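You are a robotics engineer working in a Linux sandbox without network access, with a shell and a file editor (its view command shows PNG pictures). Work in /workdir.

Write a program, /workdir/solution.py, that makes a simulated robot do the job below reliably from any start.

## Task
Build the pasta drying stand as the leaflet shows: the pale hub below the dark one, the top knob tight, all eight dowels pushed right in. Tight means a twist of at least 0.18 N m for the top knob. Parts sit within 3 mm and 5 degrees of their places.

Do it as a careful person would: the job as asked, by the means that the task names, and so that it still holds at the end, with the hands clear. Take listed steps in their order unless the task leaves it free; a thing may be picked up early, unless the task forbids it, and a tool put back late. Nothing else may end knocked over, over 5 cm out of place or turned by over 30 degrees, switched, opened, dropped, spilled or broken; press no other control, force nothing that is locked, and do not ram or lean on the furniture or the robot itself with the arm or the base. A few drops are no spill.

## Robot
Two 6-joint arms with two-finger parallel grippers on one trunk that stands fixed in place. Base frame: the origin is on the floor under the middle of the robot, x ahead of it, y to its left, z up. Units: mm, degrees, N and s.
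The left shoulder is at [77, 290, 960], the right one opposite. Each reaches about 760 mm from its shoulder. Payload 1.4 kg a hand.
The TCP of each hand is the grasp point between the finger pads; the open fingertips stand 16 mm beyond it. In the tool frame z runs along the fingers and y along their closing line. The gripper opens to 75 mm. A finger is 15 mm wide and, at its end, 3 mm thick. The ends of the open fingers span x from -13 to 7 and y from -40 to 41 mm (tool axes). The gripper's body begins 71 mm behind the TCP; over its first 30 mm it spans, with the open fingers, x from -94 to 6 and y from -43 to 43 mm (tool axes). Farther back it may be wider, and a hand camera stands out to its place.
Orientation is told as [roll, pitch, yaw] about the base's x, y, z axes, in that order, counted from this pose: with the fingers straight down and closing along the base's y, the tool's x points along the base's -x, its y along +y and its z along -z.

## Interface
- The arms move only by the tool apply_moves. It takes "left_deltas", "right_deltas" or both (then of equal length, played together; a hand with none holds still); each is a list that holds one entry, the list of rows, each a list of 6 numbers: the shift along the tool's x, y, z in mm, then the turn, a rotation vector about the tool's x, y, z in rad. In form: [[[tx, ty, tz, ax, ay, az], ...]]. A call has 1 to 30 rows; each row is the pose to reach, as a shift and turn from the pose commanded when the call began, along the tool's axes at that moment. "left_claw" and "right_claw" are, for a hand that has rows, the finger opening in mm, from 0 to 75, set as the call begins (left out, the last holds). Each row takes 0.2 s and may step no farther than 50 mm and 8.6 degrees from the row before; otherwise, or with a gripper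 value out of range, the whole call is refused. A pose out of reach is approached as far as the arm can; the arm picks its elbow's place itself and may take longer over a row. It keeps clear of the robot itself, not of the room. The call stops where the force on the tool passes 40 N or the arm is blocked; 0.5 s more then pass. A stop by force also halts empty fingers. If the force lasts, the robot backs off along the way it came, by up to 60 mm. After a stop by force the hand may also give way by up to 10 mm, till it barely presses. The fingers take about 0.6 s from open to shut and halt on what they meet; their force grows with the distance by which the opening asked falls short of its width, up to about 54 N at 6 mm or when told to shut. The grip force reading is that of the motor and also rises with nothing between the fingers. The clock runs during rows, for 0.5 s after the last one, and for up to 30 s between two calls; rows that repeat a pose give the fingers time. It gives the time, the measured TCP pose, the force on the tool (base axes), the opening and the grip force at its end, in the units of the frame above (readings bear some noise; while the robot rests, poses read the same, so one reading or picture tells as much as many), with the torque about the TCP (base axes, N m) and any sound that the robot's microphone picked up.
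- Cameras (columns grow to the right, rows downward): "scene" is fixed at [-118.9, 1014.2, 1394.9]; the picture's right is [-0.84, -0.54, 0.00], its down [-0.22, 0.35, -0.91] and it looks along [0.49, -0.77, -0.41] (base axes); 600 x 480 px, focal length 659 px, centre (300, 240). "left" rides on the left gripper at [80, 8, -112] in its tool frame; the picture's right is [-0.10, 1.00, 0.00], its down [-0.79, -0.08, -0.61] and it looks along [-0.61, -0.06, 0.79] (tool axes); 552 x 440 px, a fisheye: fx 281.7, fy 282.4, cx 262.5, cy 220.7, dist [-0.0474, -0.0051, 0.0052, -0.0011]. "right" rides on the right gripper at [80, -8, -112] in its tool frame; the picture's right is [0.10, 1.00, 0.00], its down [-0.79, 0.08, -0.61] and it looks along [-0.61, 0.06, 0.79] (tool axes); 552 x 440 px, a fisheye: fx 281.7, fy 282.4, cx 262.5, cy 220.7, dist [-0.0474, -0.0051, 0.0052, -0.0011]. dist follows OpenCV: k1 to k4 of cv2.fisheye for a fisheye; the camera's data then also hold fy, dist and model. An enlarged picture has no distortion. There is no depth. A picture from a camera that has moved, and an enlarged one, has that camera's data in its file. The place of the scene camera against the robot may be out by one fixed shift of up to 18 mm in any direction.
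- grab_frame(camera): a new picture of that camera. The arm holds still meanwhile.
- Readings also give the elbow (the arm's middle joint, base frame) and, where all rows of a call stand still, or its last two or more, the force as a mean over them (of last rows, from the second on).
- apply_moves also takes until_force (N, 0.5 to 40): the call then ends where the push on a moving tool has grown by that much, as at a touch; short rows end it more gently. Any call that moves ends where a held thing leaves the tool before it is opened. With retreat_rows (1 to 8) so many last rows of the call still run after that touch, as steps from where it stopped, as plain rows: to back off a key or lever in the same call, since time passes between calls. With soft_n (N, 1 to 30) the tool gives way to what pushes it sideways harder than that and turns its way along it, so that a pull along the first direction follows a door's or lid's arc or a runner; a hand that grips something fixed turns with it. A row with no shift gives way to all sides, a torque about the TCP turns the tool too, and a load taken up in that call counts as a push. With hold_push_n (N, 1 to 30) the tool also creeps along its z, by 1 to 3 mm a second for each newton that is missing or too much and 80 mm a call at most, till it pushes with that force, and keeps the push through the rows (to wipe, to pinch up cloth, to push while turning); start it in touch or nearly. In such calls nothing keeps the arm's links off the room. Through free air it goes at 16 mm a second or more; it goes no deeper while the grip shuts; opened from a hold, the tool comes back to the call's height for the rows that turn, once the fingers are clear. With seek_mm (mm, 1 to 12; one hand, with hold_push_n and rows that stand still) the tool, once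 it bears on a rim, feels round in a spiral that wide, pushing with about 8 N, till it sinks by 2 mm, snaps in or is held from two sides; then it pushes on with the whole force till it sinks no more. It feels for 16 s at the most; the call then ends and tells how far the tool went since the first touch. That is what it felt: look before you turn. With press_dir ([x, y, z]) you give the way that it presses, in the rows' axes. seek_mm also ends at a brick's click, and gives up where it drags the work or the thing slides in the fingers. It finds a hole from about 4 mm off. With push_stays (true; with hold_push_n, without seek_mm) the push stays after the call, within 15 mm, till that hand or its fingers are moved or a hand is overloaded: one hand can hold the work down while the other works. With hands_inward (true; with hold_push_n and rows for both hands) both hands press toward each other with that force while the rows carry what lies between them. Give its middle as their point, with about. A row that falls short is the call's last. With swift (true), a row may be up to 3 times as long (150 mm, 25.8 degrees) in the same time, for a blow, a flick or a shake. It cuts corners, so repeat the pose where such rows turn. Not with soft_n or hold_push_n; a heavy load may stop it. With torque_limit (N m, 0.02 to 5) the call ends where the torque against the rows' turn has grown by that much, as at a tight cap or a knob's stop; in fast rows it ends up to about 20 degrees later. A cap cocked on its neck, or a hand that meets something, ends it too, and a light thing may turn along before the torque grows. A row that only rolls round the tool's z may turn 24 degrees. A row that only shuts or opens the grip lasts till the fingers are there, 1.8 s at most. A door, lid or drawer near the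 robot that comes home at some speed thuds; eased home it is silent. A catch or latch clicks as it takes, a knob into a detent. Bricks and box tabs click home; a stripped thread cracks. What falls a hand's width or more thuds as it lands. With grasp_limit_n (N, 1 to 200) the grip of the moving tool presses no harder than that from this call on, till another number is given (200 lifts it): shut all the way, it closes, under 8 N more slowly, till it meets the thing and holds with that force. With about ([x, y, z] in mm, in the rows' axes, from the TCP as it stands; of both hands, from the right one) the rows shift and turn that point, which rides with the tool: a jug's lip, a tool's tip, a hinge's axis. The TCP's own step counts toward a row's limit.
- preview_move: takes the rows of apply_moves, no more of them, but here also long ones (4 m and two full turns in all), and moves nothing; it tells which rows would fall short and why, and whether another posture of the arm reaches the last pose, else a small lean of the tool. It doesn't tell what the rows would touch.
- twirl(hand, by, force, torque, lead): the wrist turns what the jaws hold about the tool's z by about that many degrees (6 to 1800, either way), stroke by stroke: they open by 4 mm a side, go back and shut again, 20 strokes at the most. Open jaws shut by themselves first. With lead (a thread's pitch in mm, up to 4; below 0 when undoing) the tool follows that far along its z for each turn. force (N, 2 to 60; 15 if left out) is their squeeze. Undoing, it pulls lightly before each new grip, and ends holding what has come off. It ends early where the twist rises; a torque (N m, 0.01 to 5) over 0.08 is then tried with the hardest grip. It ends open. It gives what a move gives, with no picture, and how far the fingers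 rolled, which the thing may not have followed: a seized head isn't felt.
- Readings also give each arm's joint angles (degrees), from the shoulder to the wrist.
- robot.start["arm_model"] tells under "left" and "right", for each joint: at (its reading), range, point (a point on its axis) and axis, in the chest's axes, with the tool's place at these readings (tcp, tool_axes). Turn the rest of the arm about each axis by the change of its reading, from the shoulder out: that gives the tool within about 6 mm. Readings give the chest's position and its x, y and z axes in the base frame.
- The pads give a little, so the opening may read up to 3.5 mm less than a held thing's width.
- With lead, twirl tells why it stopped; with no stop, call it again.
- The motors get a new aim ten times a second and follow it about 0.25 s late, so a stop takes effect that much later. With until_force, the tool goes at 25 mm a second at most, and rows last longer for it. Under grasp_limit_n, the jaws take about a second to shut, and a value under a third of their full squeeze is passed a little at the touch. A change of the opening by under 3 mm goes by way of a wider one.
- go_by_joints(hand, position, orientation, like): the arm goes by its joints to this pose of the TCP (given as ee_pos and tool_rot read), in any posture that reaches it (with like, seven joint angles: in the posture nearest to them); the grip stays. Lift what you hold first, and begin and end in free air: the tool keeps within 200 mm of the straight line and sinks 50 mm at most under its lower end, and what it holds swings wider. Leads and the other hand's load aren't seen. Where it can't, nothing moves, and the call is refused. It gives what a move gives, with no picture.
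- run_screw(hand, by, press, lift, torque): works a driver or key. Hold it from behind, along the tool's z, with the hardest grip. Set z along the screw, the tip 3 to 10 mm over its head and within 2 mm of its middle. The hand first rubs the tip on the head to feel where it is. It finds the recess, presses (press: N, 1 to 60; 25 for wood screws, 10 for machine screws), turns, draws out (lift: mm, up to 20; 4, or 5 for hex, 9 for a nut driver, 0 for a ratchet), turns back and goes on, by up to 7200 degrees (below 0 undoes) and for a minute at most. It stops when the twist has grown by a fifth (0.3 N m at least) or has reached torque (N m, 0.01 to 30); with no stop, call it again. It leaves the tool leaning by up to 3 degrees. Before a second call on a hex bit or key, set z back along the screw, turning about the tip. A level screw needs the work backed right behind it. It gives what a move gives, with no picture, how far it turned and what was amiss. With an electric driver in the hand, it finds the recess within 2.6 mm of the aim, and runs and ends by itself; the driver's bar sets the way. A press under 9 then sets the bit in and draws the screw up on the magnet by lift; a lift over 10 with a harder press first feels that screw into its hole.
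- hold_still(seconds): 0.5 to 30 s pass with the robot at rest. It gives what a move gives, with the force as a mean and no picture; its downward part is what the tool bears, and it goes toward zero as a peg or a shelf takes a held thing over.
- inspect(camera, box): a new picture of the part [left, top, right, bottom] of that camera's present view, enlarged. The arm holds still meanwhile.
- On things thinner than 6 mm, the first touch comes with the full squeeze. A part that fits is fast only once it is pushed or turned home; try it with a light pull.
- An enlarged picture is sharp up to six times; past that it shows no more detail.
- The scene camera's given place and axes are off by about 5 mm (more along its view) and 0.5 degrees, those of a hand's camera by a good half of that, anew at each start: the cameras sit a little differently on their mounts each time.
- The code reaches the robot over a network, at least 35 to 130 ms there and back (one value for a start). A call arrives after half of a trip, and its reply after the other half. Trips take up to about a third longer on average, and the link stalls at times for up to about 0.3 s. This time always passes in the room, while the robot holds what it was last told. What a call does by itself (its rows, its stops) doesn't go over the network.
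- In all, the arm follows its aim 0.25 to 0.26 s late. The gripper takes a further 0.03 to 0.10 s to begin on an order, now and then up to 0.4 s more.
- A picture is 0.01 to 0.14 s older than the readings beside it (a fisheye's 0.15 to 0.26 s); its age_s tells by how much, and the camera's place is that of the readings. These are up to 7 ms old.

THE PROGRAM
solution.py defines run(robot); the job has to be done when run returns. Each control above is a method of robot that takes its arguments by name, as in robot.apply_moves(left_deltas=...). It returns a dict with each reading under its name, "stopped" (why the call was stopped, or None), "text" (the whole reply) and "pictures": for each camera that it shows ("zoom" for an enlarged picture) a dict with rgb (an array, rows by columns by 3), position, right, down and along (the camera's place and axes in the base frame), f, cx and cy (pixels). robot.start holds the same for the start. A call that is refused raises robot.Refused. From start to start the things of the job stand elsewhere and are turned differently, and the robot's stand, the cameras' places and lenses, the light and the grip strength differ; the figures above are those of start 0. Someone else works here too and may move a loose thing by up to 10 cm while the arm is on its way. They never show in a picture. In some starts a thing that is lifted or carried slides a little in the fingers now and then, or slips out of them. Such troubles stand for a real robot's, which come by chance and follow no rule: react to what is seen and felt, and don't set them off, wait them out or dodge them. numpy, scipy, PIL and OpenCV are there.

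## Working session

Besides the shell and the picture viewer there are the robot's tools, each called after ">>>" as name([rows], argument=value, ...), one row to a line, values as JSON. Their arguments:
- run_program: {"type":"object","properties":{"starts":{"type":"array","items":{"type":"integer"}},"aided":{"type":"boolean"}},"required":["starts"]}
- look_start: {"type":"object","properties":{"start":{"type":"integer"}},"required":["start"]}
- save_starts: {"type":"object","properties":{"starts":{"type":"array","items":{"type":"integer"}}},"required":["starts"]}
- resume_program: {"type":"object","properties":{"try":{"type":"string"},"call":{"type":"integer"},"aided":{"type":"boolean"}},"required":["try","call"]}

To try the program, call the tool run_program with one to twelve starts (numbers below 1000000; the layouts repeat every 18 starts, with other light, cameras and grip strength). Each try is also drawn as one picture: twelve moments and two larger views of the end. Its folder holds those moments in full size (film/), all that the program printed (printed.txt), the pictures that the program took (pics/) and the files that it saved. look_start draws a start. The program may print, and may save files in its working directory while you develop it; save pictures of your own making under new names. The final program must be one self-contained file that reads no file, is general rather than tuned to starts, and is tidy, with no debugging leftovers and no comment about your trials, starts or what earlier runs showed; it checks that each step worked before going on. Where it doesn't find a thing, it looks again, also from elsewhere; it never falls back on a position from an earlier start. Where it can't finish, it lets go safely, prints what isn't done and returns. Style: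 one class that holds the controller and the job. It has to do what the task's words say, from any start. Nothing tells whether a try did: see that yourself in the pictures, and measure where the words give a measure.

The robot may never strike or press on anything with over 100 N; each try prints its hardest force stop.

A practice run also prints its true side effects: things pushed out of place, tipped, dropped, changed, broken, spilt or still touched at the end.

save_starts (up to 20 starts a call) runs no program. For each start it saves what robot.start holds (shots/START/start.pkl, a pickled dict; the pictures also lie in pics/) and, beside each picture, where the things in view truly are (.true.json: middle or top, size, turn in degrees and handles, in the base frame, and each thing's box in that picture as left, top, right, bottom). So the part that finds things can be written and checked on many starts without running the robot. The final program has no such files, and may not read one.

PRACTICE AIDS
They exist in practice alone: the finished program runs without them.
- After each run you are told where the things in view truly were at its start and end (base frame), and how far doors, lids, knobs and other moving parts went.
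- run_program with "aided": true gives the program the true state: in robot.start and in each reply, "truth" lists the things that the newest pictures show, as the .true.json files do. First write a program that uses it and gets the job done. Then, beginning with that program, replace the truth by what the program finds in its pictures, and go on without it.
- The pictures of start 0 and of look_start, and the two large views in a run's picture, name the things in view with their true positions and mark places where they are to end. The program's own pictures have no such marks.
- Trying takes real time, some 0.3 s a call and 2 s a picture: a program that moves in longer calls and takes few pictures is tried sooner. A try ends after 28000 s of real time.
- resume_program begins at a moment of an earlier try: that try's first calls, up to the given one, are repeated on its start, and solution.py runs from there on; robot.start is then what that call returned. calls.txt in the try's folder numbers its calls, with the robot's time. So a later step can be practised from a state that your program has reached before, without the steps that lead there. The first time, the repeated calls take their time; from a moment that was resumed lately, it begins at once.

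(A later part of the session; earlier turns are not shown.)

```bash
cd /workdir; cat src/g_fit.py
```

```text
from f_plan import *


class Mating:
    """A held part on its way into its seat on a host.

    Places are told in the frame of the mouth, where the part enters: z leads out of it."""

    def __init__(self, arm, thing, host, seat, mouth, depth):
        self.arm, self.thing, self.host, self.seat, self.mouth, self.depth = arm, thing, host, seat, mouth, depth
        self.tip = inv(seat) @ shift(*(-depth * mouth[:3, 2])) @ mouth
        self.brace = None

    @property
    def frame(self):
        return self.host.world @ self.mouth

    @property
    def tip_in_hand(self):
        return self.thing.local @ self.tip

    def tools(self, states):
        """Tool poses that put the part's tip at states: shifts in mm and turns in degrees."""
        return self.frame @ untwist(states * spread(1, 1)) @ inv(self.tip_in_hand)

    def state(self):
        return twist(inv(self.frame) @ self.thing.world @ self.tip) / spread(1, 1)

    def surroundings(self, radius, heights):
        radius *= 1.5 if self.thing.name == "cross" else 1.0
        return carry(self.frame, np.vstack([np.c_[polygon(radius, 4), np.full(4, z)] for z in heights]))


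def placed(side=(0, 0), height=0.0, lean=(0, 0), turn=0.0):
    """The state of a part that leans by some degrees toward x and y."""
    return np.array([*side, height, -lean[1], lean[0], turn], float)


# The drags by which a part finds its seat: the height at which it rests, how far short of the seat it starts, the way
# it is dragged and how it leans. The side that hangs low dips into the opening and stops the drag at the right place.
DRAGS = {
    "cross": [(0, (6, 7), (1, 0), (3, 0)), (-15, (0, 7), (0, 1), (0, -2.5))],
    "post": [(0, (3.5, 3.5), (1, 1), (5.5, 5.5))],
    "rod": [(0, (1.6, 1.6), (0.7, 0.7), (8, 8))],
    **dict.fromkeys(("pale", "spacer", "dark", "disc"), [(0, (2.8, 2.8), (1, 1), (-5.5, -5.5))]),
}
WOBBLE = 20.0  # how far the loose post's top may go along with what is dragged over it
REST, PUSH = 0 * UP, -2.5 * UP


class Fitter(Planner):

    # ------------------------------------------------------------ taking and leaving things

    def survey(self, names, near=None, least=0):
        """Looks from one place after another until the named parts are known."""
        places = [(arm, arm.outlook(*outlook)) for outlook in OUTLOOKS for arm in self.arms if not arm.gripping]
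        if near is not None:
            places.sort(key=lambda place: np.hypot(*(forward(place[0].name, place[1])[:2, 3] + [40, 0] - near[:2])))
        for count, (arm, q) in enumerate(places):
            if count >= least and not any(map(self.lacking, names)):
                break
            if self.clearance(arm, q, 75, ignore=self.things) < 25 and not self.other(arm).gripping:
                self.park(self.other(arm))
            if self.clearance(arm, q, 75) > 20:
                self.travel(arm, q, 75)
                view = self.look_around(arm, names)
                if count < least:
                    self.chart(view)

    def find(self, name):
        if self.lacking(name):
            self.survey([name], self.last_seen.get(name))
        if self.lacking(name):
            raise Blocked(f"the {name} is not to be found")
        return self.one(name)

    @staticmethod
    def fills(arm, thing):
        """Whether the fingers stand as they would with a thing between them."""
        return -4.5 < arm.width - WIDTHS[thing.name] < 10

    def examine(self, arm, thing):
        """Looks closely at a thing that lies under a hand, and finds out anew how it is turned if its holes are off."""
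        if thing not in self.observe([arm], self.extent(thing), [thing], arm.fingers):
            self.belief.loosen(thing, spread(2, 3))
            if thing not in self.observe([arm], self.extent(thing), [thing], arm.fingers):
                self.forget(thing.chain()[-1])
                raise Blocked(f"the {thing.name} is not where it was")
        sighting = next(s for s in self.sightings if s.body is thing)
        if (sighting.kind == 2).sum() > 12 and sighting.share(2) < 0.55 and thing.parent is None:
            saved, results = self.belief.save(), []
            for turn in LYING[thing.name][4]:
                thing.local = thing.local @ rot("z", turn)
                self.belief.reset(thing, None, thing.local, spread(1, (0.5, 0.5, 8)))
                for seen in self.belief.fit([(sighting.view, thing)], self.blockers(), (3, 2, 1.3, 1)):
                    results.append((seen.share() + seen.share(2), self.belief.save()))
                self.belief.load(saved)
            self.belief.load(max(results, key=lambda result: result[0], default=(0, saved))[1])
            self.note("turn checked", [round(r[0], 2) for r in results])

    def pick(self, arm, thing, grip):
        if not self.other(arm).gripping:
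            self.park(self.other(arm))
        planned = thing.world
        self.travel(arm, arm.joints_for(shift(z=HOVER) @ planned @ grip), self.opening(thing))
        self.loosen_on_table(thing.chain()[-1], 2, 2)
        self.look_around(arm)
        if thing in self.things:
            self.examine(arm, thing)
        if thing not in self.things or np.greater(apart(planned @ grip, thing.world @ grip), (20, 12)).any():
            raise Blocked(f"the {thing.name} lies otherwise than it did")
        self.slide(arm, shift(z=8) @ thing.world @ grip)
        self.settle(arm, shift(z=8) @ thing.world @ grip, within=2.5, rounds=1)
        self.examine(arm, thing)
        self.settle(arm, thing.world @ grip, within=1.3)
        self.note("pick error", thing.name, twist(inv(thing.world @ grip) @ arm.world) / spread(1, 1))
        self.grip(arm, 0)
        if not self.fills(arm, thing):
            self.loosen_on_table(thing.chain()[-1], 8, 8)
            raise Blocked(f"the {thing.name} is not between the fingers")
        for rails in [fixture for fixture in self.fixtures if fixture.parent is thing]:
            rails.local, rails.parent = rails.world, None
        self.belief.hang(thing, arm)
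        arm.held = thing
        self.slide(arm, shift(z=HOVER) @ arm.world)
        self.check_hold(arm)
        self.note("held error", twist(inv(grip) @ inv(thing.local)) / spread(1, 1))

    def check_hold(self, arm):
        """Finds out how a thing sits in the hand."""
        thing = arm.held
        for doubt in (spread(1.5, 2), spread(5, 9)):
            if not self.fills(arm, thing):
                raise Blocked(f"the {thing.name} has slipped out")
            self.belief.loosen(thing, doubt, inv(thing.local))
            if thing in self.observe([arm], self.extent(thing), [thing], arm.fingers):
                return

    def let_go(self, arm, width):
        self.relax(arm)
        arm.held = None
        self.play(arm, [self.aims(arm, arm.joints)] * 2, width)

    def move(self, thing, places, liking=0.0):
        """Carries a thing to the best of some places on the table."""
        _, arm, grip, choice = self.setting_down(thing, places, liking)
        if arm is None:
            raise Blocked(f"the {thing.name} cannot be moved")
        if arm.held is not thing:
            self.pick(arm, thing, grip)
            cost, _, _, better = self.setting_down(thing, places, liking)
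            choice = better if np.isfinite(cost) else choice
        place = places[choice]
        self.travel(arm, arm.joints_for(shift(z=HOVER) @ place @ inv(thing.local)))
        self.check_hold(arm)
        self.look_around(arm)
        if self.room(thing.shape, place, [other for other in self.things if other is not thing]).min() < 4:
            raise Blocked(f"the place for the {thing.name} is taken")
        tools = shift(z=np.array([6, 3, 0, -2, -2, -2, -2])) @ place @ inv(thing.local)
        self.slide(arm, tools[0])
        self.settle(arm, tools[0], within=2.5, rounds=1)
        self.press(arm, tools, np.linspace(REST, PUSH, len(tools)), carry(thing.local, thing.shape.balls[:, :3].mean(0)), 0.9)
        self.let_go(arm, self.opening(thing) - 6)
        self.belief.reset(thing, None, place, np.zeros(6))
        self.loosen_on_table(thing, 4, 3)
        self.withdraw(arm)
        self.examine(arm, thing)

    def put_aside(self, thing):
        self.note("put aside", thing.name)
        self.move(thing, *self.spare_places(thing))

    def make_room(self, name, place, *but):
        """Puts aside the loose parts that lie where a part is to go."""
        for _ in range(3):
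            loose = self.loose_things("foot", *but)
            gaps = self.room(SHAPES[name], place, loose)
            if gaps.min() < 10:
                self.put_aside(loose[gaps.argmin()])

    # ------------------------------------------------------------ fitting one part into another

    def loosen_stand(self, doubt):
        foot, post = self.one("foot"), self.one("post")
        self.belief.loosen(foot, spread((3 * doubt, 3 * doubt, 0.1), (0.1, 0.1, 1.5 * doubt)))
        if post and post.parent is foot:
            self.belief.loosen(post, spread(0.1, (0.9, 0.9, 0.5)))

    def see(self, m, touched=True, arms=None):
        """Looks at a mating, with ever wider doubts until it is made out, and gives its state."""
        for doubt in (1.0 * touched, 3, 8):
            if m.arm.held and not self.fills(m.arm, m.thing):
                raise Blocked(f"the {m.thing.name} has slipped out")
            if doubt:
                self.belief.loosen(m.thing, doubt * spread(0.7, 1.2), inv(m.thing.local) if m.arm.held else m.tip)
                self.loosen_stand(doubt)
            met = self.observe(arms or self.arms, m.surroundings(35, (-25, 50)), [m.thing, m.host], self.riders(self.one("foot")))
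            self.note("SEEN", m.state(), self.belief.doubt(m.thing, m.host, m.tip).round(1), "foot", self.one("foot").world[:2, 3].round(1))
            if m.thing in met and self.belief.doubt(m.thing, m.host, m.tip)[:3].max() < 2:
                return m.state()
        raise Blocked(f"the {m.thing.name} cannot be made out")

    def present(self, m):
        """Brings a held part before its seat, and the other hand's camera to where it sees both."""
        helper = self.other(m.arm)
        if not helper.gripping:
            self.park(helper)
        self.travel(m.arm, m.arm.joints_for(m.tools(placed(height=32))))
        if not helper.gripping:
            points, seated = m.surroundings(22, (2, 12)), m.tools(placed(height=LET_GO_HEIGHT.get(m.thing.name, 0) - m.depth))
            lookouts = self.lookouts(helper, points, m.arm.camera.world[:3, 3] - points.mean(0), m.arm.joints_for(seated))
            for q in lookouts[self.tries:][:30:6]:
                if self.route(helper, q, 11) is not None:
                    self.travel(helper, q, 75)
                    break
        self.see(m)

    def push(self, m, start, *stages, shake=0.9):
        """Leads a mating from a start (state, force) through stages (rows, state, force)."""
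        keys = np.array([np.r_[state, force] for *_, state, force in (start, *stages)])
        times = np.cumsum([0] + [rows for rows, *_ in stages])
        rows = np.transpose([np.interp(np.arange(1, times[-1] + 1), times, key) for key in keys.T])
        forces, counter = rows[:, 6:] @ m.frame[:3, :3].T, None
        if m.brace is not None:
            share = (m.frame[2, 3] - TABLE) / (self.one("knob").world[2, 3] + 23 - TABLE)
            counter = self.aims(self.other(m.arm), np.tile(m.brace, (len(rows), 1)), -share * forces - 4 * UP)
        self.press(m.arm, m.tools(rows[:, :6]), forces, m.tip_in_hand[:3, 3], shake, counter)
        self.note("felt", m.state())
        return m.state()

    def drag(self, m, level, side, way, lean):
        """Sets the leaning part down beside its seat and drags it until it is caught, then rights it."""
        aim = placed(side, level - 1.5, lean)
        state = self.push(m, (placed(side, m.state()[2], lean), REST), (4, aim, REST), (3, aim, PUSH), (3, aim, PUSH))
        sunk, play = min(state[2], level) - 2.5, WOBBLE if m.host.name == "post" else 0.0
        while state[2] > sunk and state[:2] @ way < (2 + play) * way @ way and (aim - state)[:2] @ unit(way) < 9:
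            state = self.push(m, (aim, PUSH), (4, (aim := aim + placed(3 * way)), PUSH), (1, aim, PUSH))
        along = np.r_[0.8 * unit(way) * (state[2] > sunk), 0]
        upright, firm = placed(state[:2] * (not play or state[2] > sunk), state[2] - 2), along + 1.8 * PUSH
        state = self.push(m, (placed(state[:2], state[2], lean), PUSH + along), (8, upright, firm), (1, upright, firm))
        if state[2] > sunk - 2:
            twisted = [(rows, upright + placed(turn=turn), firm) for rows, turn in ((3, 2.5), (6, -2.5), (3, 0))]
            self.push(m, (upright, firm), *twisted)

    def drag_ways(self, m):
        """The ways to mirror a part's drags that the arm can follow, the easiest first."""
        ways = np.array([[1, 1], [1, -1], [-1, 1], [-1, -1]])
        states = np.array([[placed(-way * short, level, way * lean) for level, short, _, lean in DRAGS[m.thing.name]]
                           for way in ways])
        q = m.arm.joints_for(m.tools(states))
        room = np.minimum(leeway(q), 12).min(1)
        q, ways, room = q[room > 2], ways[room > 2], room[room > 2]
        gap = self.clearance(m.arm, q, m.arm.width).min(1) if len(q) else 0
        return ways[np.argsort(-room - np.minimum(gap, 10), kind="stable")]

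    def enter(self, m, mirror):
        """Lets a part find the mouth of its seat by drags, and tells whether it has."""
        for level, short, way, lean in DRAGS[m.thing.name]:
            side, way, lean = -mirror * short, mirror * way, mirror * lean
            if level:
                side = np.where(short, side, m.state()[:2])
            else:
                if m.host.name == "post":
                    self.slide(m.arm, m.tools(placed(height=19)))
                    self.settle(m.arm, m.tools(placed(height=18)), m.tip_in_hand, 1.5, 2)
                    self.see(m, False)
                    self.slide(m.arm, m.tools(placed(height=8)), 5)
                self.slide(m.arm, m.tools(placed(side, 7, lean)), 10)
                self.see(m, False)
                self.settle(m.arm, m.tools(placed(side, 4, lean)), m.tip_in_hand, 1.5, 2)
            self.drag(m, level, side, way, lean)
            if self.see(m)[2] > level - 3:
                return False
        return True

    def aim(self, m):
        """Brings a part's tip straight before the mouth."""
        self.slide(m.arm, m.tools(placed(height=8)))
        self.see(m, False)
        for _ in range(3):
            self.settle(m.arm, m.tools(placed(height=4)), m.tip_in_hand, 0.9)
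            if np.hypot(*self.see(m, False)[:2]) < 1.1:
                break

    def land(self, m, search):
        """Sets an aimed part's tip against the mouth, feeling round by `search` mm."""
        aim = placed(height=-1.5)
        circle = [(2, aim + placed(side), PUSH) for side in polygon(search, 6)] if search else []
        return self.push(m, (placed(height=m.state()[2]), REST), (3, aim, REST), (3, aim, PUSH), *circle, (3, aim, PUSH), shake=1.1)

    def push_home(self, m):
        """Leads an entered part all the way in, and tells whether it got there."""
        short = LET_GO_HEIGHT.get(m.thing.name, 0)
        end = placed(height=short - m.depth)
        for shake in (0.9, 1.5):
            if m.host.name == "post":
                yaw = np.degrees(np.arctan2(m.host.local[1, 0], m.host.local[0, 0]))
                self.belief.reset(m.host, m.host.parent, shift(z=15) @ rot("z", yaw), spread(0.2, 0.8))
            height, near = m.state()[2], end + placed(height=3)
            for _ in range(4):
                if height > end[2] + 5:
                    height = self.push(m, (placed(height=height), PUSH), (int((height - end[2]) / 7) + 3, near, PUSH),
                                       (2, near, PUSH), shake=shake)[2]
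            if not short:
                firm = (2 if m.brace is not None else 3) * PUSH
                self.push(m, (end, PUSH), (3, end, firm), (3, end, firm), (3, end, REST), shake=shake)
            if self.see(m)[2] < end[2] + (12 if short else 1 if m.brace is not None else 2.5):
                return True
        return False

    def back_out(self, m):
        """Draws a part out of its seat again."""
        state, clear = m.state(), 20 if m.host.name == "post" else 10
        out = placed(state[:2], clear)
        self.push(m, (state, REST), (int(abs(clear - state[2]) / 4) + 3, out, REST), (2, out, REST))

    def sits(self, m):
        """Whether a part that has been let go sits in its seat. It rides on its host from now on."""
        self.belief.reset(m.thing, m.host, m.seat, spread(1, 1))
        state = self.see(m)
        if max(np.hypot(*state[:2]), abs(state[2] + m.depth)) > 2.6 or np.hypot(*state[3:5]) > 4.5:
            return False
        self.belief.tell(m.thing, m.host, m.seat, spread(0.4, 1.5))
        return True

    def leave(self, m):
        """Lets go of a part that is home, and pushes it in anew if it does not stay there."""
        grip = inv(m.thing.local)
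        for _ in range(3):
            self.let_go(m.arm, self.opening(m.thing) - 6)
            self.belief.reset(m.thing, m.host, m.seat, spread(1, 1))
            self.withdraw(m.arm)
            if self.sits(m):
                return
            self.slide(m.arm, m.thing.world @ grip)
            self.settle(m.arm, m.thing.world @ grip, within=1.5)
            self.grip(m.arm, 0)
            self.belief.hang(m.thing, m.arm)
            m.arm.held = m.thing
            if not self.push_home(m):
                break
        raise Blocked(f"the {m.thing.name} does not stay in its seat")
```

```bash
cd /workdir; cat src/h_job.py; cat solution.py; cat dev/lab.py dev/harness.py dev/lg.sh
```

```text
from g_fit import *

RUNNING_TWIST, FINAL_TWIST = 0.25, 0.45
ATTEMPTS = 3


class Job(Fitter):

    # ------------------------------------------------------------ the knob

    def reach_knob(self, arm, heading, tilt):
        """Puts the open fingers round the knob on the stand."""
        tool = self.round_knob(arm, heading, tilt)
        if apart(arm.world, tool)[0] > 20:
            self.travel(arm, arm.joints_for(tool @ shift(z=-45)), 56)
            self.see_stand(arm)
            self.slide(arm, self.round_knob(arm, heading, tilt))
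        else:
            headings = np.linspace(self.knob_heading(arm), heading, 20)
            self.follow(arm, np.vstack([arm.world[None], self.round_knob(arm, headings[1:], tilt)]), 40, claw=52)

    def knob_heading(self, arm):
        now, ahead = arm.world[:2, 2], self.round_knob(arm, 0, 45)[:2, 2]
        return np.degrees(np.arctan2(ahead[0] * now[1] - ahead[1] * now[0], ahead @ now))

    def pinch_knob(self, arm, force):
        self.grip(arm, 0, force)
        if not self.fills(arm, self.one("knob")):
            raise Blocked("the knob is not between the fingers")

    def stroke(self, arm, tilt, first, last, limit, pace=40):
        """Takes a new hold of the knob and turns it clockwise. Gives the degrees turned, and whether the twist ended it."""
        self.reach_knob(arm, first, tilt)
        self.pinch_knob(arm, 100 * limit + 5)
        start, stopped = self.knob_heading(arm), False
        try:
            self.follow(arm, self.round_knob(arm, np.linspace(first, last, 20), tilt), pace, torque_limit=limit)
        except Blocked as reason:
            if not (stopped := "torque" in str(reason)):
                raise
        self.note("stroke", round(start - self.knob_heading(arm)), stopped, self.reply[arm.name + "_wrist_torque"])
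        return start - self.knob_heading(arm), stopped

    def see_stand(self, arm, doubt=1.0):
        """Looks at the stand's top with one camera."""
        knob, stand = self.one("knob"), self.riders(self.one("foot"))
        for doubt in (doubt, 4, 10):
            self.loosen_stand(doubt)
            met = self.observe([arm], self.extent(knob, self.one("dark")), [knob], stand)
            self.note("stand", twist(self.one("foot").world)[[0, 1, 5]] / spread(1, 1)[[0, 1, 5]], "knob", knob.local[:3, 3])
            if len(met) > 1:
                return met
        raise Blocked("the stand cannot be made out")

    def knob_gap(self, arm):
        """How far the knob stands above the disc."""
        knob = self.one("knob")
        for _ in range(2):
            self.belief.loosen(knob, spread((0.1, 0.1, 1), 0.2))
            if knob in self.see_stand(arm):
                break
        return (inv(self.one("disc").world) @ knob.world)[2, 3] - 5

    def hold_foot(self, arm):
        """Grips a bar of the foot, so that the stand does not turn with the knob."""
        bars, (tools, _) = [self.one("foot"), self.one("cross")], BAR_GRIPS
        tools = tools[np.abs(tools[:, 2, 1]) < 0.01]
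        choices = np.vstack([bar.world @ tools for bar in bars])
        cost = self.rate(arm, choices[:, None] @ shift(z=np.array([0, -20, -45])), 68, bars, 6)
        if not np.isfinite(cost).any():
            raise Blocked("the foot cannot be held")
        bar, grip = bars[cost.argmin() // len(tools)], tools[cost.argmin() % len(tools)]
        self.travel(arm, arm.joints_for(bar.world @ grip @ shift(z=-45)), 68)
        self.look_around(arm)
        self.slide(arm, bar.world @ grip)
        self.settle(arm, bar.world @ grip, within=2, rounds=2)
        self.grip(arm, 0)
        if not self.fills(arm, bar):
            raise Blocked("the foot is not between the fingers")

    def start_thread(self, m):
        """Sets the knob on the stud and turns it until the thread has taken."""
        for search in (0, 1.5, 2.5):
            self.aim(m)
            self.land(m, search)
            for first in (0, -35):
                height = m.state()[2]
                self.follow(m.arm, m.tools(np.array([placed(height=height, turn=first - turn) for turn in range(0, 36, 5)])),
                            30, PUSH)
            if self.see(m)[2] < -4.5:
                self.let_go(m.arm, 52)
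                self.belief.hang(m.thing, m.host)
                return
            self.back_out(m)
            self.see(m)
        raise Blocked("the knob does not go onto the stud")

    def tighten(self):
        """Runs the knob down to the disc and turns it tight, while the other hand holds the foot."""
        knob = self.one("knob")
        arm = min(self.arms, key=lambda arm: apart(arm.root, knob.world)[0] * (apart(arm.world, knob.world)[0] > 60))
        holder = self.other(arm)
        self.hold_foot(holder)
        tilt, first, last = self.knob_stroke(arm)
        self.reach_knob(arm, first, tilt)
        gap, idle = self.knob_gap(arm), 0
        while idle < 3:
            for _ in range(6):
                turned, stopped = self.stroke(arm, tilt, first, last, RUNNING_TWIST + 0.05 * idle)
                knob.local = knob.local @ shift(z=-turned / 360)
                if stopped:
                    break
            self.reach_knob(arm, first, tilt)
            gap, before = self.knob_gap(arm), gap
            self.note("gap", gap)
            if stopped and gap < 0.7 and self.stroke(arm, tilt, first, first - 40, FINAL_TWIST, 10)[1]:
                self.tight = True
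                self.let_go(arm, 52)
                self.let_go(holder, 68)
                self.withdraw(holder)
                return
            idle = idle + 1 if gap > before - 0.2 else 0
        raise Blocked("the knob does not get tight")

    # ------------------------------------------------------------ the dowels

    def dowels_in(self, hub):
        return [dowel for dowel in self.named("dowel") if dowel.parent is hub]

    def face_hole(self, arm, hub, tool):
        """Turns the stand by its knob until an empty hole of a hub suits an arm that holds a dowel with a grip."""
        holder, foot, angles = self.other(arm), self.one("foot"), np.arange(0, 360, 15)
        for _ in range(7):
            costs = [self.dowel_seat(arm, hub, tool, -turn)[0] + 0.5 * (turn > 0) + turn / 400 for turn in angles]
            self.note("face", np.array(costs))
            if not np.isfinite(costs).any():
                break
            if not (turn := angles[np.argmin(costs)]):
                return
            self.park(arm)
            tilt, first, last = self.knob_stroke(holder)
            last = max(last, 0 - turn)
            turned, _ = self.stroke(holder, tilt, min(first, last + turn), last, FINAL_TWIST, 25)
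            foot.local = foot.local @ rot("z", -turned)
            self.reach_knob(holder, 8 * SIDE[holder.name], 36)
            self.see_stand(holder, 3)
        raise Blocked(f"no hole of the {hub.name} hub can be reached")

    def take_dowel(self, arm):
        if not any(dowel.parent is None for dowel in self.named("dowel")):
            self.survey(["dowel"], self.last_seen.get("dowel"))
        choices = [(cost[0] + apart(arm.root, dowel.world)[0] / 40, dowel, tools[0])
                   for dowel in self.named("dowel") if dowel.parent is None
                   for tools, cost in [self.picks(arm, dowel)] if len(tools)]
        if not choices:
            raise Blocked("no dowel can be reached")
        self.pick(arm, *min(choices, key=lambda choice: choice[0])[1:])

    def add_dowel(self, hub):
        arm, holder = self.feeder, self.other(self.feeder)
        if not arm.held:
            self.face_hole(arm, hub, GRIPS["dowel"][0][GRIPS["dowel"][1].argmin()])
            self.take_dowel(arm)
        if not np.isfinite(self.dowel_seat(arm, hub, inv(arm.held.local))[0]):
            self.face_hole(arm, hub, inv(arm.held.local))
        if not holder.gripping:
            self.reach_knob(holder, 8 * SIDE[holder.name], 36)
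            self.settle(holder, self.round_knob(holder, 8 * SIDE[holder.name], 36), within=1.5, rounds=2)
            self.pinch_knob(holder, 40)
        _, mouth, seat = self.dowel_seat(arm, hub, inv(arm.held.local))
        m = self.mating = Mating(arm, arm.held, hub, seat, mouth, HOLE_DEPTH)
        m.brace = holder.joints
        self.present(m)
        for search in (0, 1.5, 2.5):
            self.aim(m)
            height = self.land(m, search)[2]
            if self.push(m, (placed(height=height), PUSH), (4, deeper := placed(height=height - 5), PUSH), (3, deeper, PUSH))[2] < -6:
                if self.push_home(m):
                    self.note("HOME", m)
                    self.leave(m)
                    return self.relax(holder)
            self.back_out(m)
            self.see(m)
        raise Blocked("the dowel does not go in")

    # ------------------------------------------------------------ the steps of the leaflet

    def first_look(self):
        """Learns how the cameras sit on the hands, and where everything lies."""
        for arm in self.arms:
            self.travel(arm, arm.outlook(*OUTLOOKS[0]), 75)
            self.wide_view(arm)
            view = self.close_view(arm, self.extent(*arm.fingers)[:16])
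            self.belief.fit([(view, finger) for finger in arm.fingers], arm.parts, (5, 4, 3, 2, 1.3, 1))
        self.survey(list(LYING), least=8)
        self.finish_chart()

    def lay_foot(self):
        """Moves the drilled foot bar to where the stand is to be built."""
        for name in LYING.keys() - {"dowel"}:
            self.find(name)
        if self.site is None:
            self.site = self.choose_site()
        if np.greater(apart(self.one("foot").world, self.site), (8, 6)).any():
            self.make_room("foot", self.site)
            if not self.holder_of("foot") and self.setting_down(self.one("foot"), self.site[None])[0] > 5:
                self.put_aside(self.one("foot"))
            self.move(self.one("foot"), self.site[None])
        self.site = self.one("foot").world

    def holder_of(self, name):
        return next((arm for arm in self.arms if arm.held and arm.held.name == name), None)

    def fit(self, name):
        """Puts a part into its seat."""
        host, seats, mouth, depth = SEATS[name]
        if self.find(name).parent is self.find(host):
            return
        if name == "cross" and not self.holder_of(name):
            self.make_room(name, self.one(host).world @ seats[0], name)
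        cost, arm, grip, choice = self.fitting(name)
        self.note("plan", name, arm and arm.name, cost)
        if name != "rod" and cost > (4.5 if name == "cross" and not self.holder_of(name) else 99):
            self.put_aside(self.one(name))
            cost, arm, grip, choice = self.fitting(name)
        if arm is None:
            raise Blocked(f"the {name} cannot be taken to its seat")
        thing = self.one(name)
        if arm.held is not thing:
            self.pick(arm, thing, grip)
            cost, _, _, better = self.fitting(name)
            choice = better if np.isfinite(cost) else choice
        m = self.mating = Mating(arm, thing, self.one(host), seats[choice], mouth, depth)
        self.present(m)
        if name == "knob":
            return self.start_thread(m)
        for mirror in (list(self.drag_ways(m)) * 4)[self.tries % 2:][:3]:
            if self.enter(m, mirror) and self.push_home(m):
                return self.leave(m)
            self.back_out(m)
            self.see(m)
        raise Blocked(f"the {name} does not go in")

    def recover(self):
        """After trouble: frees what is still held from its seat, opens the other hands and takes them off the work."""
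        m, self.mating = self.mating, None
        at_seat = m and m.arm.held is m.thing and np.hypot(*m.state()[:2]) < 25 and m.state()[2] < 10
        for arm in sorted(self.arms, key=lambda arm: arm.held is None):
            thing = arm.held
            if thing and self.fills(arm, thing):
                if at_seat:
                    self.back_out(m)
                elif self.extent(thing)[:, 2].min() < TABLE + 30:
                    self.slide(arm, shift(z=HOVER) @ arm.world)
            elif thing:
                self.forget(thing)
                self.let_go(arm, self.opening(thing))
                self.withdraw(arm)
                if at_seat and m.thing.name != "knob":
                    self.things = self.things + [thing]
                    try:
                        if not self.sits(m):
                            self.forget(thing)
                    except Blocked:
                        self.forget(thing)
            elif arm.gripping or self.clearance(arm, arm.joints, arm.width) < 15:
                self.let_go(arm, min(arm.width + 18 * arm.gripping, 75))
                self.withdraw(arm)

    def persist(self, step, *arguments):
        """Does a step, and tries it again after trouble."""
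        for self.tries in range(ATTEMPTS):
            try:
                if self.tries:
                    self.recover()
                step(*arguments)
                self.mating = None
                self.note("DONE", step.__name__, *arguments)
                return
            except (Blocked, self.robot.Refused) as trouble:
                self.setbacks += 1
                print(f"Trouble: {(reason := trouble)}")
                self.note("TROUBLE", trouble)
        raise GiveUp(reason)

    def build(self):
        self.persist(self.first_look)
        self.persist(self.lay_foot)
        for name in SEATS:
            self.persist(self.fit, name)
        self.persist(self.tighten)
        self.add_dowels()

    def add_dowels(self):
        rack = self.last_seen["dowel"]
        self.feeder = min(self.arms, key=lambda arm: np.linalg.norm(arm.root[:3, 3] - rack))
        for hub in map(self.one, HOLES):
            while len(self.dowels_in(hub)) < 4:
                self.persist(self.add_dowel, hub)

    def clear_hands(self):
        self.recover()
        for arm in self.arms:
            self.park(arm)
import sys; sys.path.insert(0,'/workdir/dev')
from lab import *
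def run(robot):
    s=fresh(robot); t=time.process_time()
    try:
        s.persist(s.first_look)
        s.note('RESULT',compare(s.things,start_no()),'lacking',[n for n in LYING if s.lacking(n)],'cpu %.0f'%(time.process_time()-t))
        s.persist(s.lay_foot)
        for name in ('cross','post','rod'): s.persist(s.fit,name)
    except GiveUp as e: print('GIVE UP',e)
from harness import *
from h_job import *
class Lab(Logged,Job):
    def note(s,kind,*w):
        if kind=='track':
            views,met,missed=w; s.snap(views); kind='wide' if views and views[0].dist is not None else 'look'
            w=(' '.join('%s:%s%.0f'%(g.view.camera.parent.name[0],g.body.name[:3],100*g.share()) for g in s.sightings if g.body in met),*(['MISSED']+[b.name for b in missed] if missed else []))
        if kind=='HOME': w=()
        if kind=='DONE':
            w=[getattr(x,'name',x) for x in w]; s.done=getattr(s,'done',0)+1; s.checkpoint('%02d'%s.done)
        if kind=='TROUBLE': s.checkpoint('trouble%d'%s.robot.n)
        Logged.note(s,kind,*w)
def fresh(robot):
    pickle.dump(robot.start,open('start.pkl','wb')); return Lab(Counting(robot))
import sys,os,re,pickle,time,traceback
os.environ['OMP_NUM_THREADS']=os.environ['OPENBLAS_NUM_THREADS']='1'
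sys.path[:0]=['/workdir/src','/workdir/dev']
from util import *
RECORD=True
def replies(path):
    f=open(path,'rb'); L=[]
    while True:
        try: L.append(pickle.load(f))
        except EOFError: return L
class Counting:
    """counts calls, like calls.txt"""
    def __init__(s,robot,n=0): s.__dict__.update(r=robot,n=n,start=robot.start,Refused=robot.Refused,last=None)
    def __getattr__(s,k):
        f=getattr(s.r,k)
        def g(*a,**kw):
            s.n+=1; s.last=f(*a,**kw)
            if RECORD: pickle.dump((s.n,k,kw,s.last),open('replies.pkl','ab'))
            return s.last
        return g
def start_no(): return int(re.search(r'start(\d+)',os.getcwd()).group(1))
class Logged:
    def note(s,kind,*w):
        if kind=='play':
            arm,n,o=w; r=s.reply; o={k:v for k,v in o.items() if 'deltas' not in k}
            w=(arm.name[0],n,o or '','F',np.round(r[arm.name+'_wrist_force'],0),'w',arm.width,'at',arm.world[:3,3].round(1),(r['stopped'] or '').replace('; the commanded pose is now the measured one','')[8:])
            extra=[l for l in r['text'].replace(r['stopped'] or '@','').split('\n') if not re.match(r'\s*(t:|left_|right_|chest|truth|(left|right) joints allow)',l) and l.strip()]
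            if extra: w+=('|',' '.join(extra)[:400])
        if kind=='identify': s.snap([w[-1]],'id'); w=w[:-1]
        with open('log.txt','a') as f: print(s.robot.n,'%.1f'%s.reply['t'],kind,*w,file=f)
    def __getstate__(s): return {k:v for k,v in vars(s).items() if k!='robot'}
    def checkpoint(s,name,**more):
        s.sightings=[]
        pickle.dump((s,s.robot.n,more),open(f'ck_{name}.pkl','wb')); s.note('CHECKPOINT',name)
    def snap(s,views,tag=''):
        if views:
            ims=[draw(v,s.sightings) for v in views]
            cv2.imwrite('z%03d%s.jpg'%(s.robot.n,tag),np.hstack([cv2.resize(i,(i.shape[1]*560//i.shape[0],560)) for i in ims]))
def resume(robot,path):
    J,n,more=pickle.load(open('/workdir/runs/'+path,'rb')); J.robot=Counting(robot,n)
    for a in J.arms: vars(a).setdefault('drag',np.ones((2,6)))
    vars(J).setdefault('moved',False)
    return J,more
class Stop(Exception): pass
class Replay:
    """feeds recorded replies back, whatever is asked; raises Stop after call `last`"""
    Refused=type('Refused',(Exception,),{})
    def __init__(s,run,last=10**9,skip=0):
        global RECORD; RECORD=False
        s.L=[x for x in replies(f'/workdir/runs/{run}/replies.pkl') if skip<x[0]<=last]; s.start=None
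        d='/tmp/start'+run.split('start')[1]; os.makedirs(d,exist_ok=True); os.chdir(d); os.system('rm -f *')
        if os.path.exists(f'/workdir/runs/{run}/start.pkl'): s.start=pickle.load(open(f'/workdir/runs/{run}/start.pkl','rb'))
    def __getattr__(s,k):
        def g(**kw):
            if not s.L: raise Stop
            n,kk,_,r=s.L.pop(0); assert kk==k,(n,kk,k); return r
        return g
class Hybrid:
    """replays recorded calls skip+1..last of a run, then goes on with the robot"""
    def __init__(s,robot,run,skip,last):
        s.__dict__.update(r=robot,start=robot.start,Refused=robot.Refused,L=[x for x in replies(f'/workdir/runs/{run}/replies.pkl') if skip<x[0]<=last])
    def __getattr__(s,k):
        def g(**kw):
            if not s.L: return getattr(s.r,k)(**kw)
            n,kk,old,r=s.L.pop(0); assert kk==k,(n,kk,k)
            for key in old:
                if 'deltas' in key: assert np.abs(np.array(old[key])[0,-1]-np.array(kw[key])[0,-1]).max()<0.05,(n,'differs')
            return r
        return g
#!/bin/bash
# lg.sh run [from-call [to-call]]   P=1 also play/felt lines, V=1 also wide lines
awk -v a=${2:-0} -v b=${3:-99999} '$1>=a && $1<=b' /workdir/runs/$1/log.txt | grep -v "CHECKPOINT\|RESULT" | if [ -z "$P" ]; then grep -v "^[0-9]* [0-9.]* felt" | awk '!($3=="play") || /\||stop|ended/'; else grep -v "play . 3  F"; fi | if [ -z "$V" ]; then awk '$3!="wide" && $3!="question"'; else cat; fi | sed "s/^\([0-9]*\) [0-9.]* /\1 /; s/  */ /g; s/'press_dir': \[[^]]*\]//; s/'grasp_limit_n': 200, //; s/\[ /[/g; s/ \]/]/g; s/ [lr]:fin[0-9]*//g; s/\(\.[0-9]\)[0-9]*/\1/g; s/\(SEEN \[[^]]*\]\) \[[^]]*\]/\1/" | cut -c1-${W:-170}
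```

```bash
cd /workdir; cat dev/blind.py dev/smoke.py dev/plan.py dev/util.py dev/case.py dev/marks.py; ls runs | tail -20; nproc
```

```text
from harness import *
import harness
harness.RECORD=False
class Blind:
    """kinematic stand-in: no physics, grey pictures"""
    Refused=type('Refused',(Exception,),{})
    def __init__(s,k):
        s.start=pickle.load(open(f'/workdir/shots/{k}/start.pkl','rb')); s.r=dict(s.start,text='',stopped=None); s.t=0
        s.T={h:pose(Rotation.from_euler('xyz',s.r[h+'_tool_rot'],degrees=True).as_matrix(),s.r[h+'_ee_pos'])@DOWN for h in SIDE}; s.hook=None
    def reply(s,stopped=None):
        r=dict(s.r,t=s.t,stopped=stopped)
        for h,T in s.T.items():
            q=inverse(h,T); assert leeway(q)>-0.5,(h,q); q=q+[0,.15,.1,0,0,0]; T=forward(h,q)
            r[h+'_ee_pos']=T[:3,3]; r[h+'_tool_rot']=Rotation.from_matrix((T@DOWN)[:3,:3]).as_euler('xyz',degrees=True); r[h+'_joint angles']=np.insert(q,2,0); r[h+'_mean force']=[0,0,0]
        return r
    def apply_moves(s,**o):
        n=0
        for h in SIDE:
            if h+'_claw' in o: assert 0<=o[h+'_claw']<=75; s.r[h+'_gripper_width']=o[h+'_claw']
            if h+'_deltas' in o:
                P=untwist(np.array(o[h+'_deltas'][0])); n=len(P); assert 1<=n<=30
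                mm,deg=apart(np.concatenate([EYE[None],P[:-1]]),P); assert mm.max()<=50 and deg.max()<=8.6,(mm.max(),deg.max())
                s.T[h]=s.T[h]@P[-1]
        s.t+=n*.2+.6
        return s.reply(s.hook(s,o) if s.hook else None)
    def go_by_joints(s,hand,position,orientation):
        s.T[hand]=pose(Rotation.from_euler('xyz',orientation,degrees=True).as_matrix(),position)@DOWN; s.t+=1; return s.reply()
    def hold_still(s,seconds): s.t+=seconds; return s.reply()
    def grab_frame(s,camera): return dict(s.reply(),pictures={camera:s.start['pictures'][camera]})
    def inspect(s,camera,box): return dict(s.reply(),pictures={'zoom':s.start['pictures'][camera]})
from blind import *
import lab,runpy,harness
k=int(sys.argv[1]); os.makedirs(f'/tmp/start{k}',exist_ok=True); os.chdir(f'/tmp/start{k}'); os.system('rm -f *')
R=Blind(k); old=lab.resume
def resume(robot,path):
    J,m=old(robot,path)
    for a in J.arms: R.T[a.name]=forward(a.name,a.command); R.r[a.name+'_gripper_width']=a.width
    return J,m
lab.resume=resume
runpy.run_path('/workdir/solution.py')['run'](R); os.system('tail -1 log.txt')
from lab import *
import harness,glob
harness.RECORD=False
class Dummy:
    start=None; Refused=Exception
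os.makedirs('/tmp/start0',exist_ok=True); os.chdir('/tmp/start0')
def yaw(m): return np.degrees(np.arctan2(m[1,0],m[0,0]))
for path in sys.argv[1:]:
    s,_=resume(Dummy(),path+'/ck_01.pkl'); t=time.process_time()
    for a in s.arms: s.belief.follow(a,forward(a.name,a.rest),a.rest)
    foot=s.one('foot'); site=s.site=s.choose_site(); t1=time.process_time()-t
    print(path,'foot',foot.world[:2,3].round(),round(yaw(foot.world)),'site',site[:2,3].round(),round(yaw(site)),'cpu %.0f'%t1,'leaflets',[s.extent(f)[:,:2].min(0).round() for f in s.fixtures if f.name=='leaflet'],'table',s.table.corners[0][:,:2].min(0),s.table.corners[0][:,:2].max(0))
    out=[]
    def aside(th):
        places,l=s.spare_places(th); c,arm,g,j=s.setting_down(th,places,l)
        out.append('ASIDE %s %s %.1f'%(th.name,arm and arm.name[0],c))
        if arm: th.local=places[j]; out.append(str(places[j][:2,3].round()))
    def room(name,place,*but):
        for _ in range(3):
            loose=s.loose_things('foot',*but); gaps=s.room(SHAPES[name],place,loose)
            if gaps.min()<10: aside(loose[gaps.argmin()])
    if np.greater(apart(foot.world,site),(8,6)).any():
        room('foot',site)
        if s.setting_down(foot,site[None])[0]>5: aside(foot)
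        c,arm,g,j=s.setting_down(foot,site[None]); out.append('foot %s %.1f'%(arm and arm.name[0],c)); foot.local=site
    for name,(host,seats,mouth,depth) in SEATS.items():
        if name=='cross': room(name,s.one(host).world@seats[0],name)
        c,arm,g,j=s.fitting(name)
        if name!='rod' and c>(4.5 if name=='cross' else 99):
            aside(s.one(name)); c,arm,g,j=s.fitting(name)
        out.append('%s %s %.1f'%(name,arm and arm.name[0],c))
        th=s.one(name); th.parent,th.local=s.one(host),seats[j or 0]
    print('   ',' | '.join(out))
    print('    stroke',s.knob_stroke(s.right),'dowel picks',[round(float(c[0]),1) if len(c) else None for d in sorted(s.named('dowel'),key=lambda d:d.world[0,3]) for _,c in [s.picks(s.left,d)]])
    tool=GRIPS["dowel"][0][GRIPS["dowel"][1].argmin()]
    for hub in ('pale','dark'): print('    seats',np.array([s.dowel_seat(s.left,s.one(hub),tool,-t)[0] for t in range(0,90,15)]).round(1))
    print('    cpu %.0f'%(time.process_time()-t))
import sys,json,pickle,time
sys.path.insert(0,'/workdir/src')
from c_vision import *
cv2.setNumThreads(1)
np.set_printoptions(precision=2,suppress=True,linewidth=200)
NAMES={'drilled foot bar':'foot','cross bar':'cross','post':'post','lifting rod':'rod','pale hub':'pale','dark hub':'dark','spacer':'spacer','cover disc':'disc','dowel':'dowel'}
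def truth(s):
    T={}
    for c in ['scene','left','right']:
        for t in json.load(open(f'/workdir/shots/{s%18}/pics/000_{c}.true.json'))['things']:
            T[(t['name'],tuple(t['centre']))]=t
    B=[]
    for t in T.values():
        n=NAMES.get(t['name'])
        if n is None: continue
        m=shift(*t['centre'])@rot('z',t['yaw'])
        if n=='post': m=m@rot('z',90)@rot('y',90)@shift(z=-125.5)
        if n=='dowel': m=m@rot('z',90)@rot('y',90)
        B.append(Body(n,m))
        if n=='rod': B.append(Body('block',m@shift(z=-63)))
    return B
def draw(view,sightings,k=1):
    im=cv2.resize(np.ascontiguousarray(view.picture['rgb'][:,:,::-1]),None,fx=k,fy=k,interpolation=cv2.INTER_CUBIC)
    for s in sightings:
        if s.view is view:
            for p,g in zip(view.project(s.edges[0]),s.met()): cv2.circle(im,tuple((((p+.5)*k-.5)*16).astype(int)),10,(0,255,0) if g else (255,0,255),-1,cv2.LINE_AA,4)
    return im
def compare(things,s):
    T=truth(s); out=[]
    for b in things:
        c=[t for t in T if t.name==b.name]
        if not c: continue
        t=min(c,key=lambda t:apart(t.world,b.world)[0])
        ax=2 if b.name in('post','dowel') else 0
        yaw=lambda m:np.degrees(np.arctan2(m[1,ax],m[0,ax]))
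        sym=dict(foot=360,cross=180,post=360,dowel=180).get(b.name,90)
        out.append('%s(%.0f,%.0f|%.0f)'%(b.name[:3],*(b.world-t.world)[:2,3],(yaw(b.world)-yaw(t.world)+sym/2)%sym-sym/2))
    return ' '.join(out)
from lab import *
import harness
harness.RECORD=False; os.chdir('/tmp/start0')
class D: n=0
def load(name):
    s,views,bodies=pickle.load(open(f'/workdir/dev/cases/{name}.pkl','rb')); s.robot=D(); return s,views,bodies
if __name__=='__main__':
  ims=[]
  for name in sys.argv[1:]:
    s,views,bodies=load(name); bl=s.blockers()
    if os.environ.get('RAW'):
        pairs=[(v,b) for v in views for b in bodies if (v.edges(b,bl,100)[4]==0).sum()>8]
        s.belief.align(pairs,bl); s.sightings=s.belief.fit(pairs,bl,(5,3.5,2.2,1.4,1))
    else: s.track(views,bodies)
    print(name,' '.join('%s:%s %.0f/%.0f'%(g.view.camera.parent.name[0],g.body.name[:3],100*g.share(),100*g.weakest()) for g in s.sightings))
    for v in views:
        i=draw(v,s.sightings); ims.append(cv2.resize(i,(i.shape[1]*520//i.shape[0],520),interpolation=cv2.INTER_AREA))
  rows=[np.hstack(ims[i:i+3]) for i in range(0,len(ims),3)]; W=max(r.shape[1] for r in rows)
  cv2.imwrite('/workdir/v/a.jpg',np.vstack([np.pad(r,((0,0),(0,W-r.shape[1]),(0,0))) for r in rows]))
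from case import *
import glob
names=sorted((os.path.basename(p)[:-4] for p in glob.glob('/workdir/dev/cases/*.pkl')),key=lambda n:(n.rsplit('_',1)[0],int(n.rsplit('_',1)[1])))
k=int(sys.argv[1]); out={}
for name in names[k::2]:
    s,views,bodies=load(name); bl=s.blockers()
    pairs=[(v,b) for v in views for b in bodies if (v.edges(b,bl,100)[4]==0).sum()>8]
    s.belief.align(pairs,bl); S=s.belief.fit(pairs,bl,(5,3.5,2.2,1.4,1))
    for g in S: out[name,g.view.camera.parent.name[0],g.view.dist is not None,g.body.name,s.things.index(g.body) if g.body in s.things else -1]=(g.share(),g.mark() if hasattr(g,'mark') else min(g.share(),g.weakest()+.1),g.count)
pickle.dump(out,open(f'/tmp/marks_{sys.argv[2]}_{k}.pkl','wb'))
020_start3
021_start3
022_start3
023_start3
024_start3
025_start3
026_start3
027_start3
028_start3
029_start3
030_start3
031_start3
032_start0
032_start1
032_start14
032_start5
033_start0
033_start15
033_start7
033_start9
2
```

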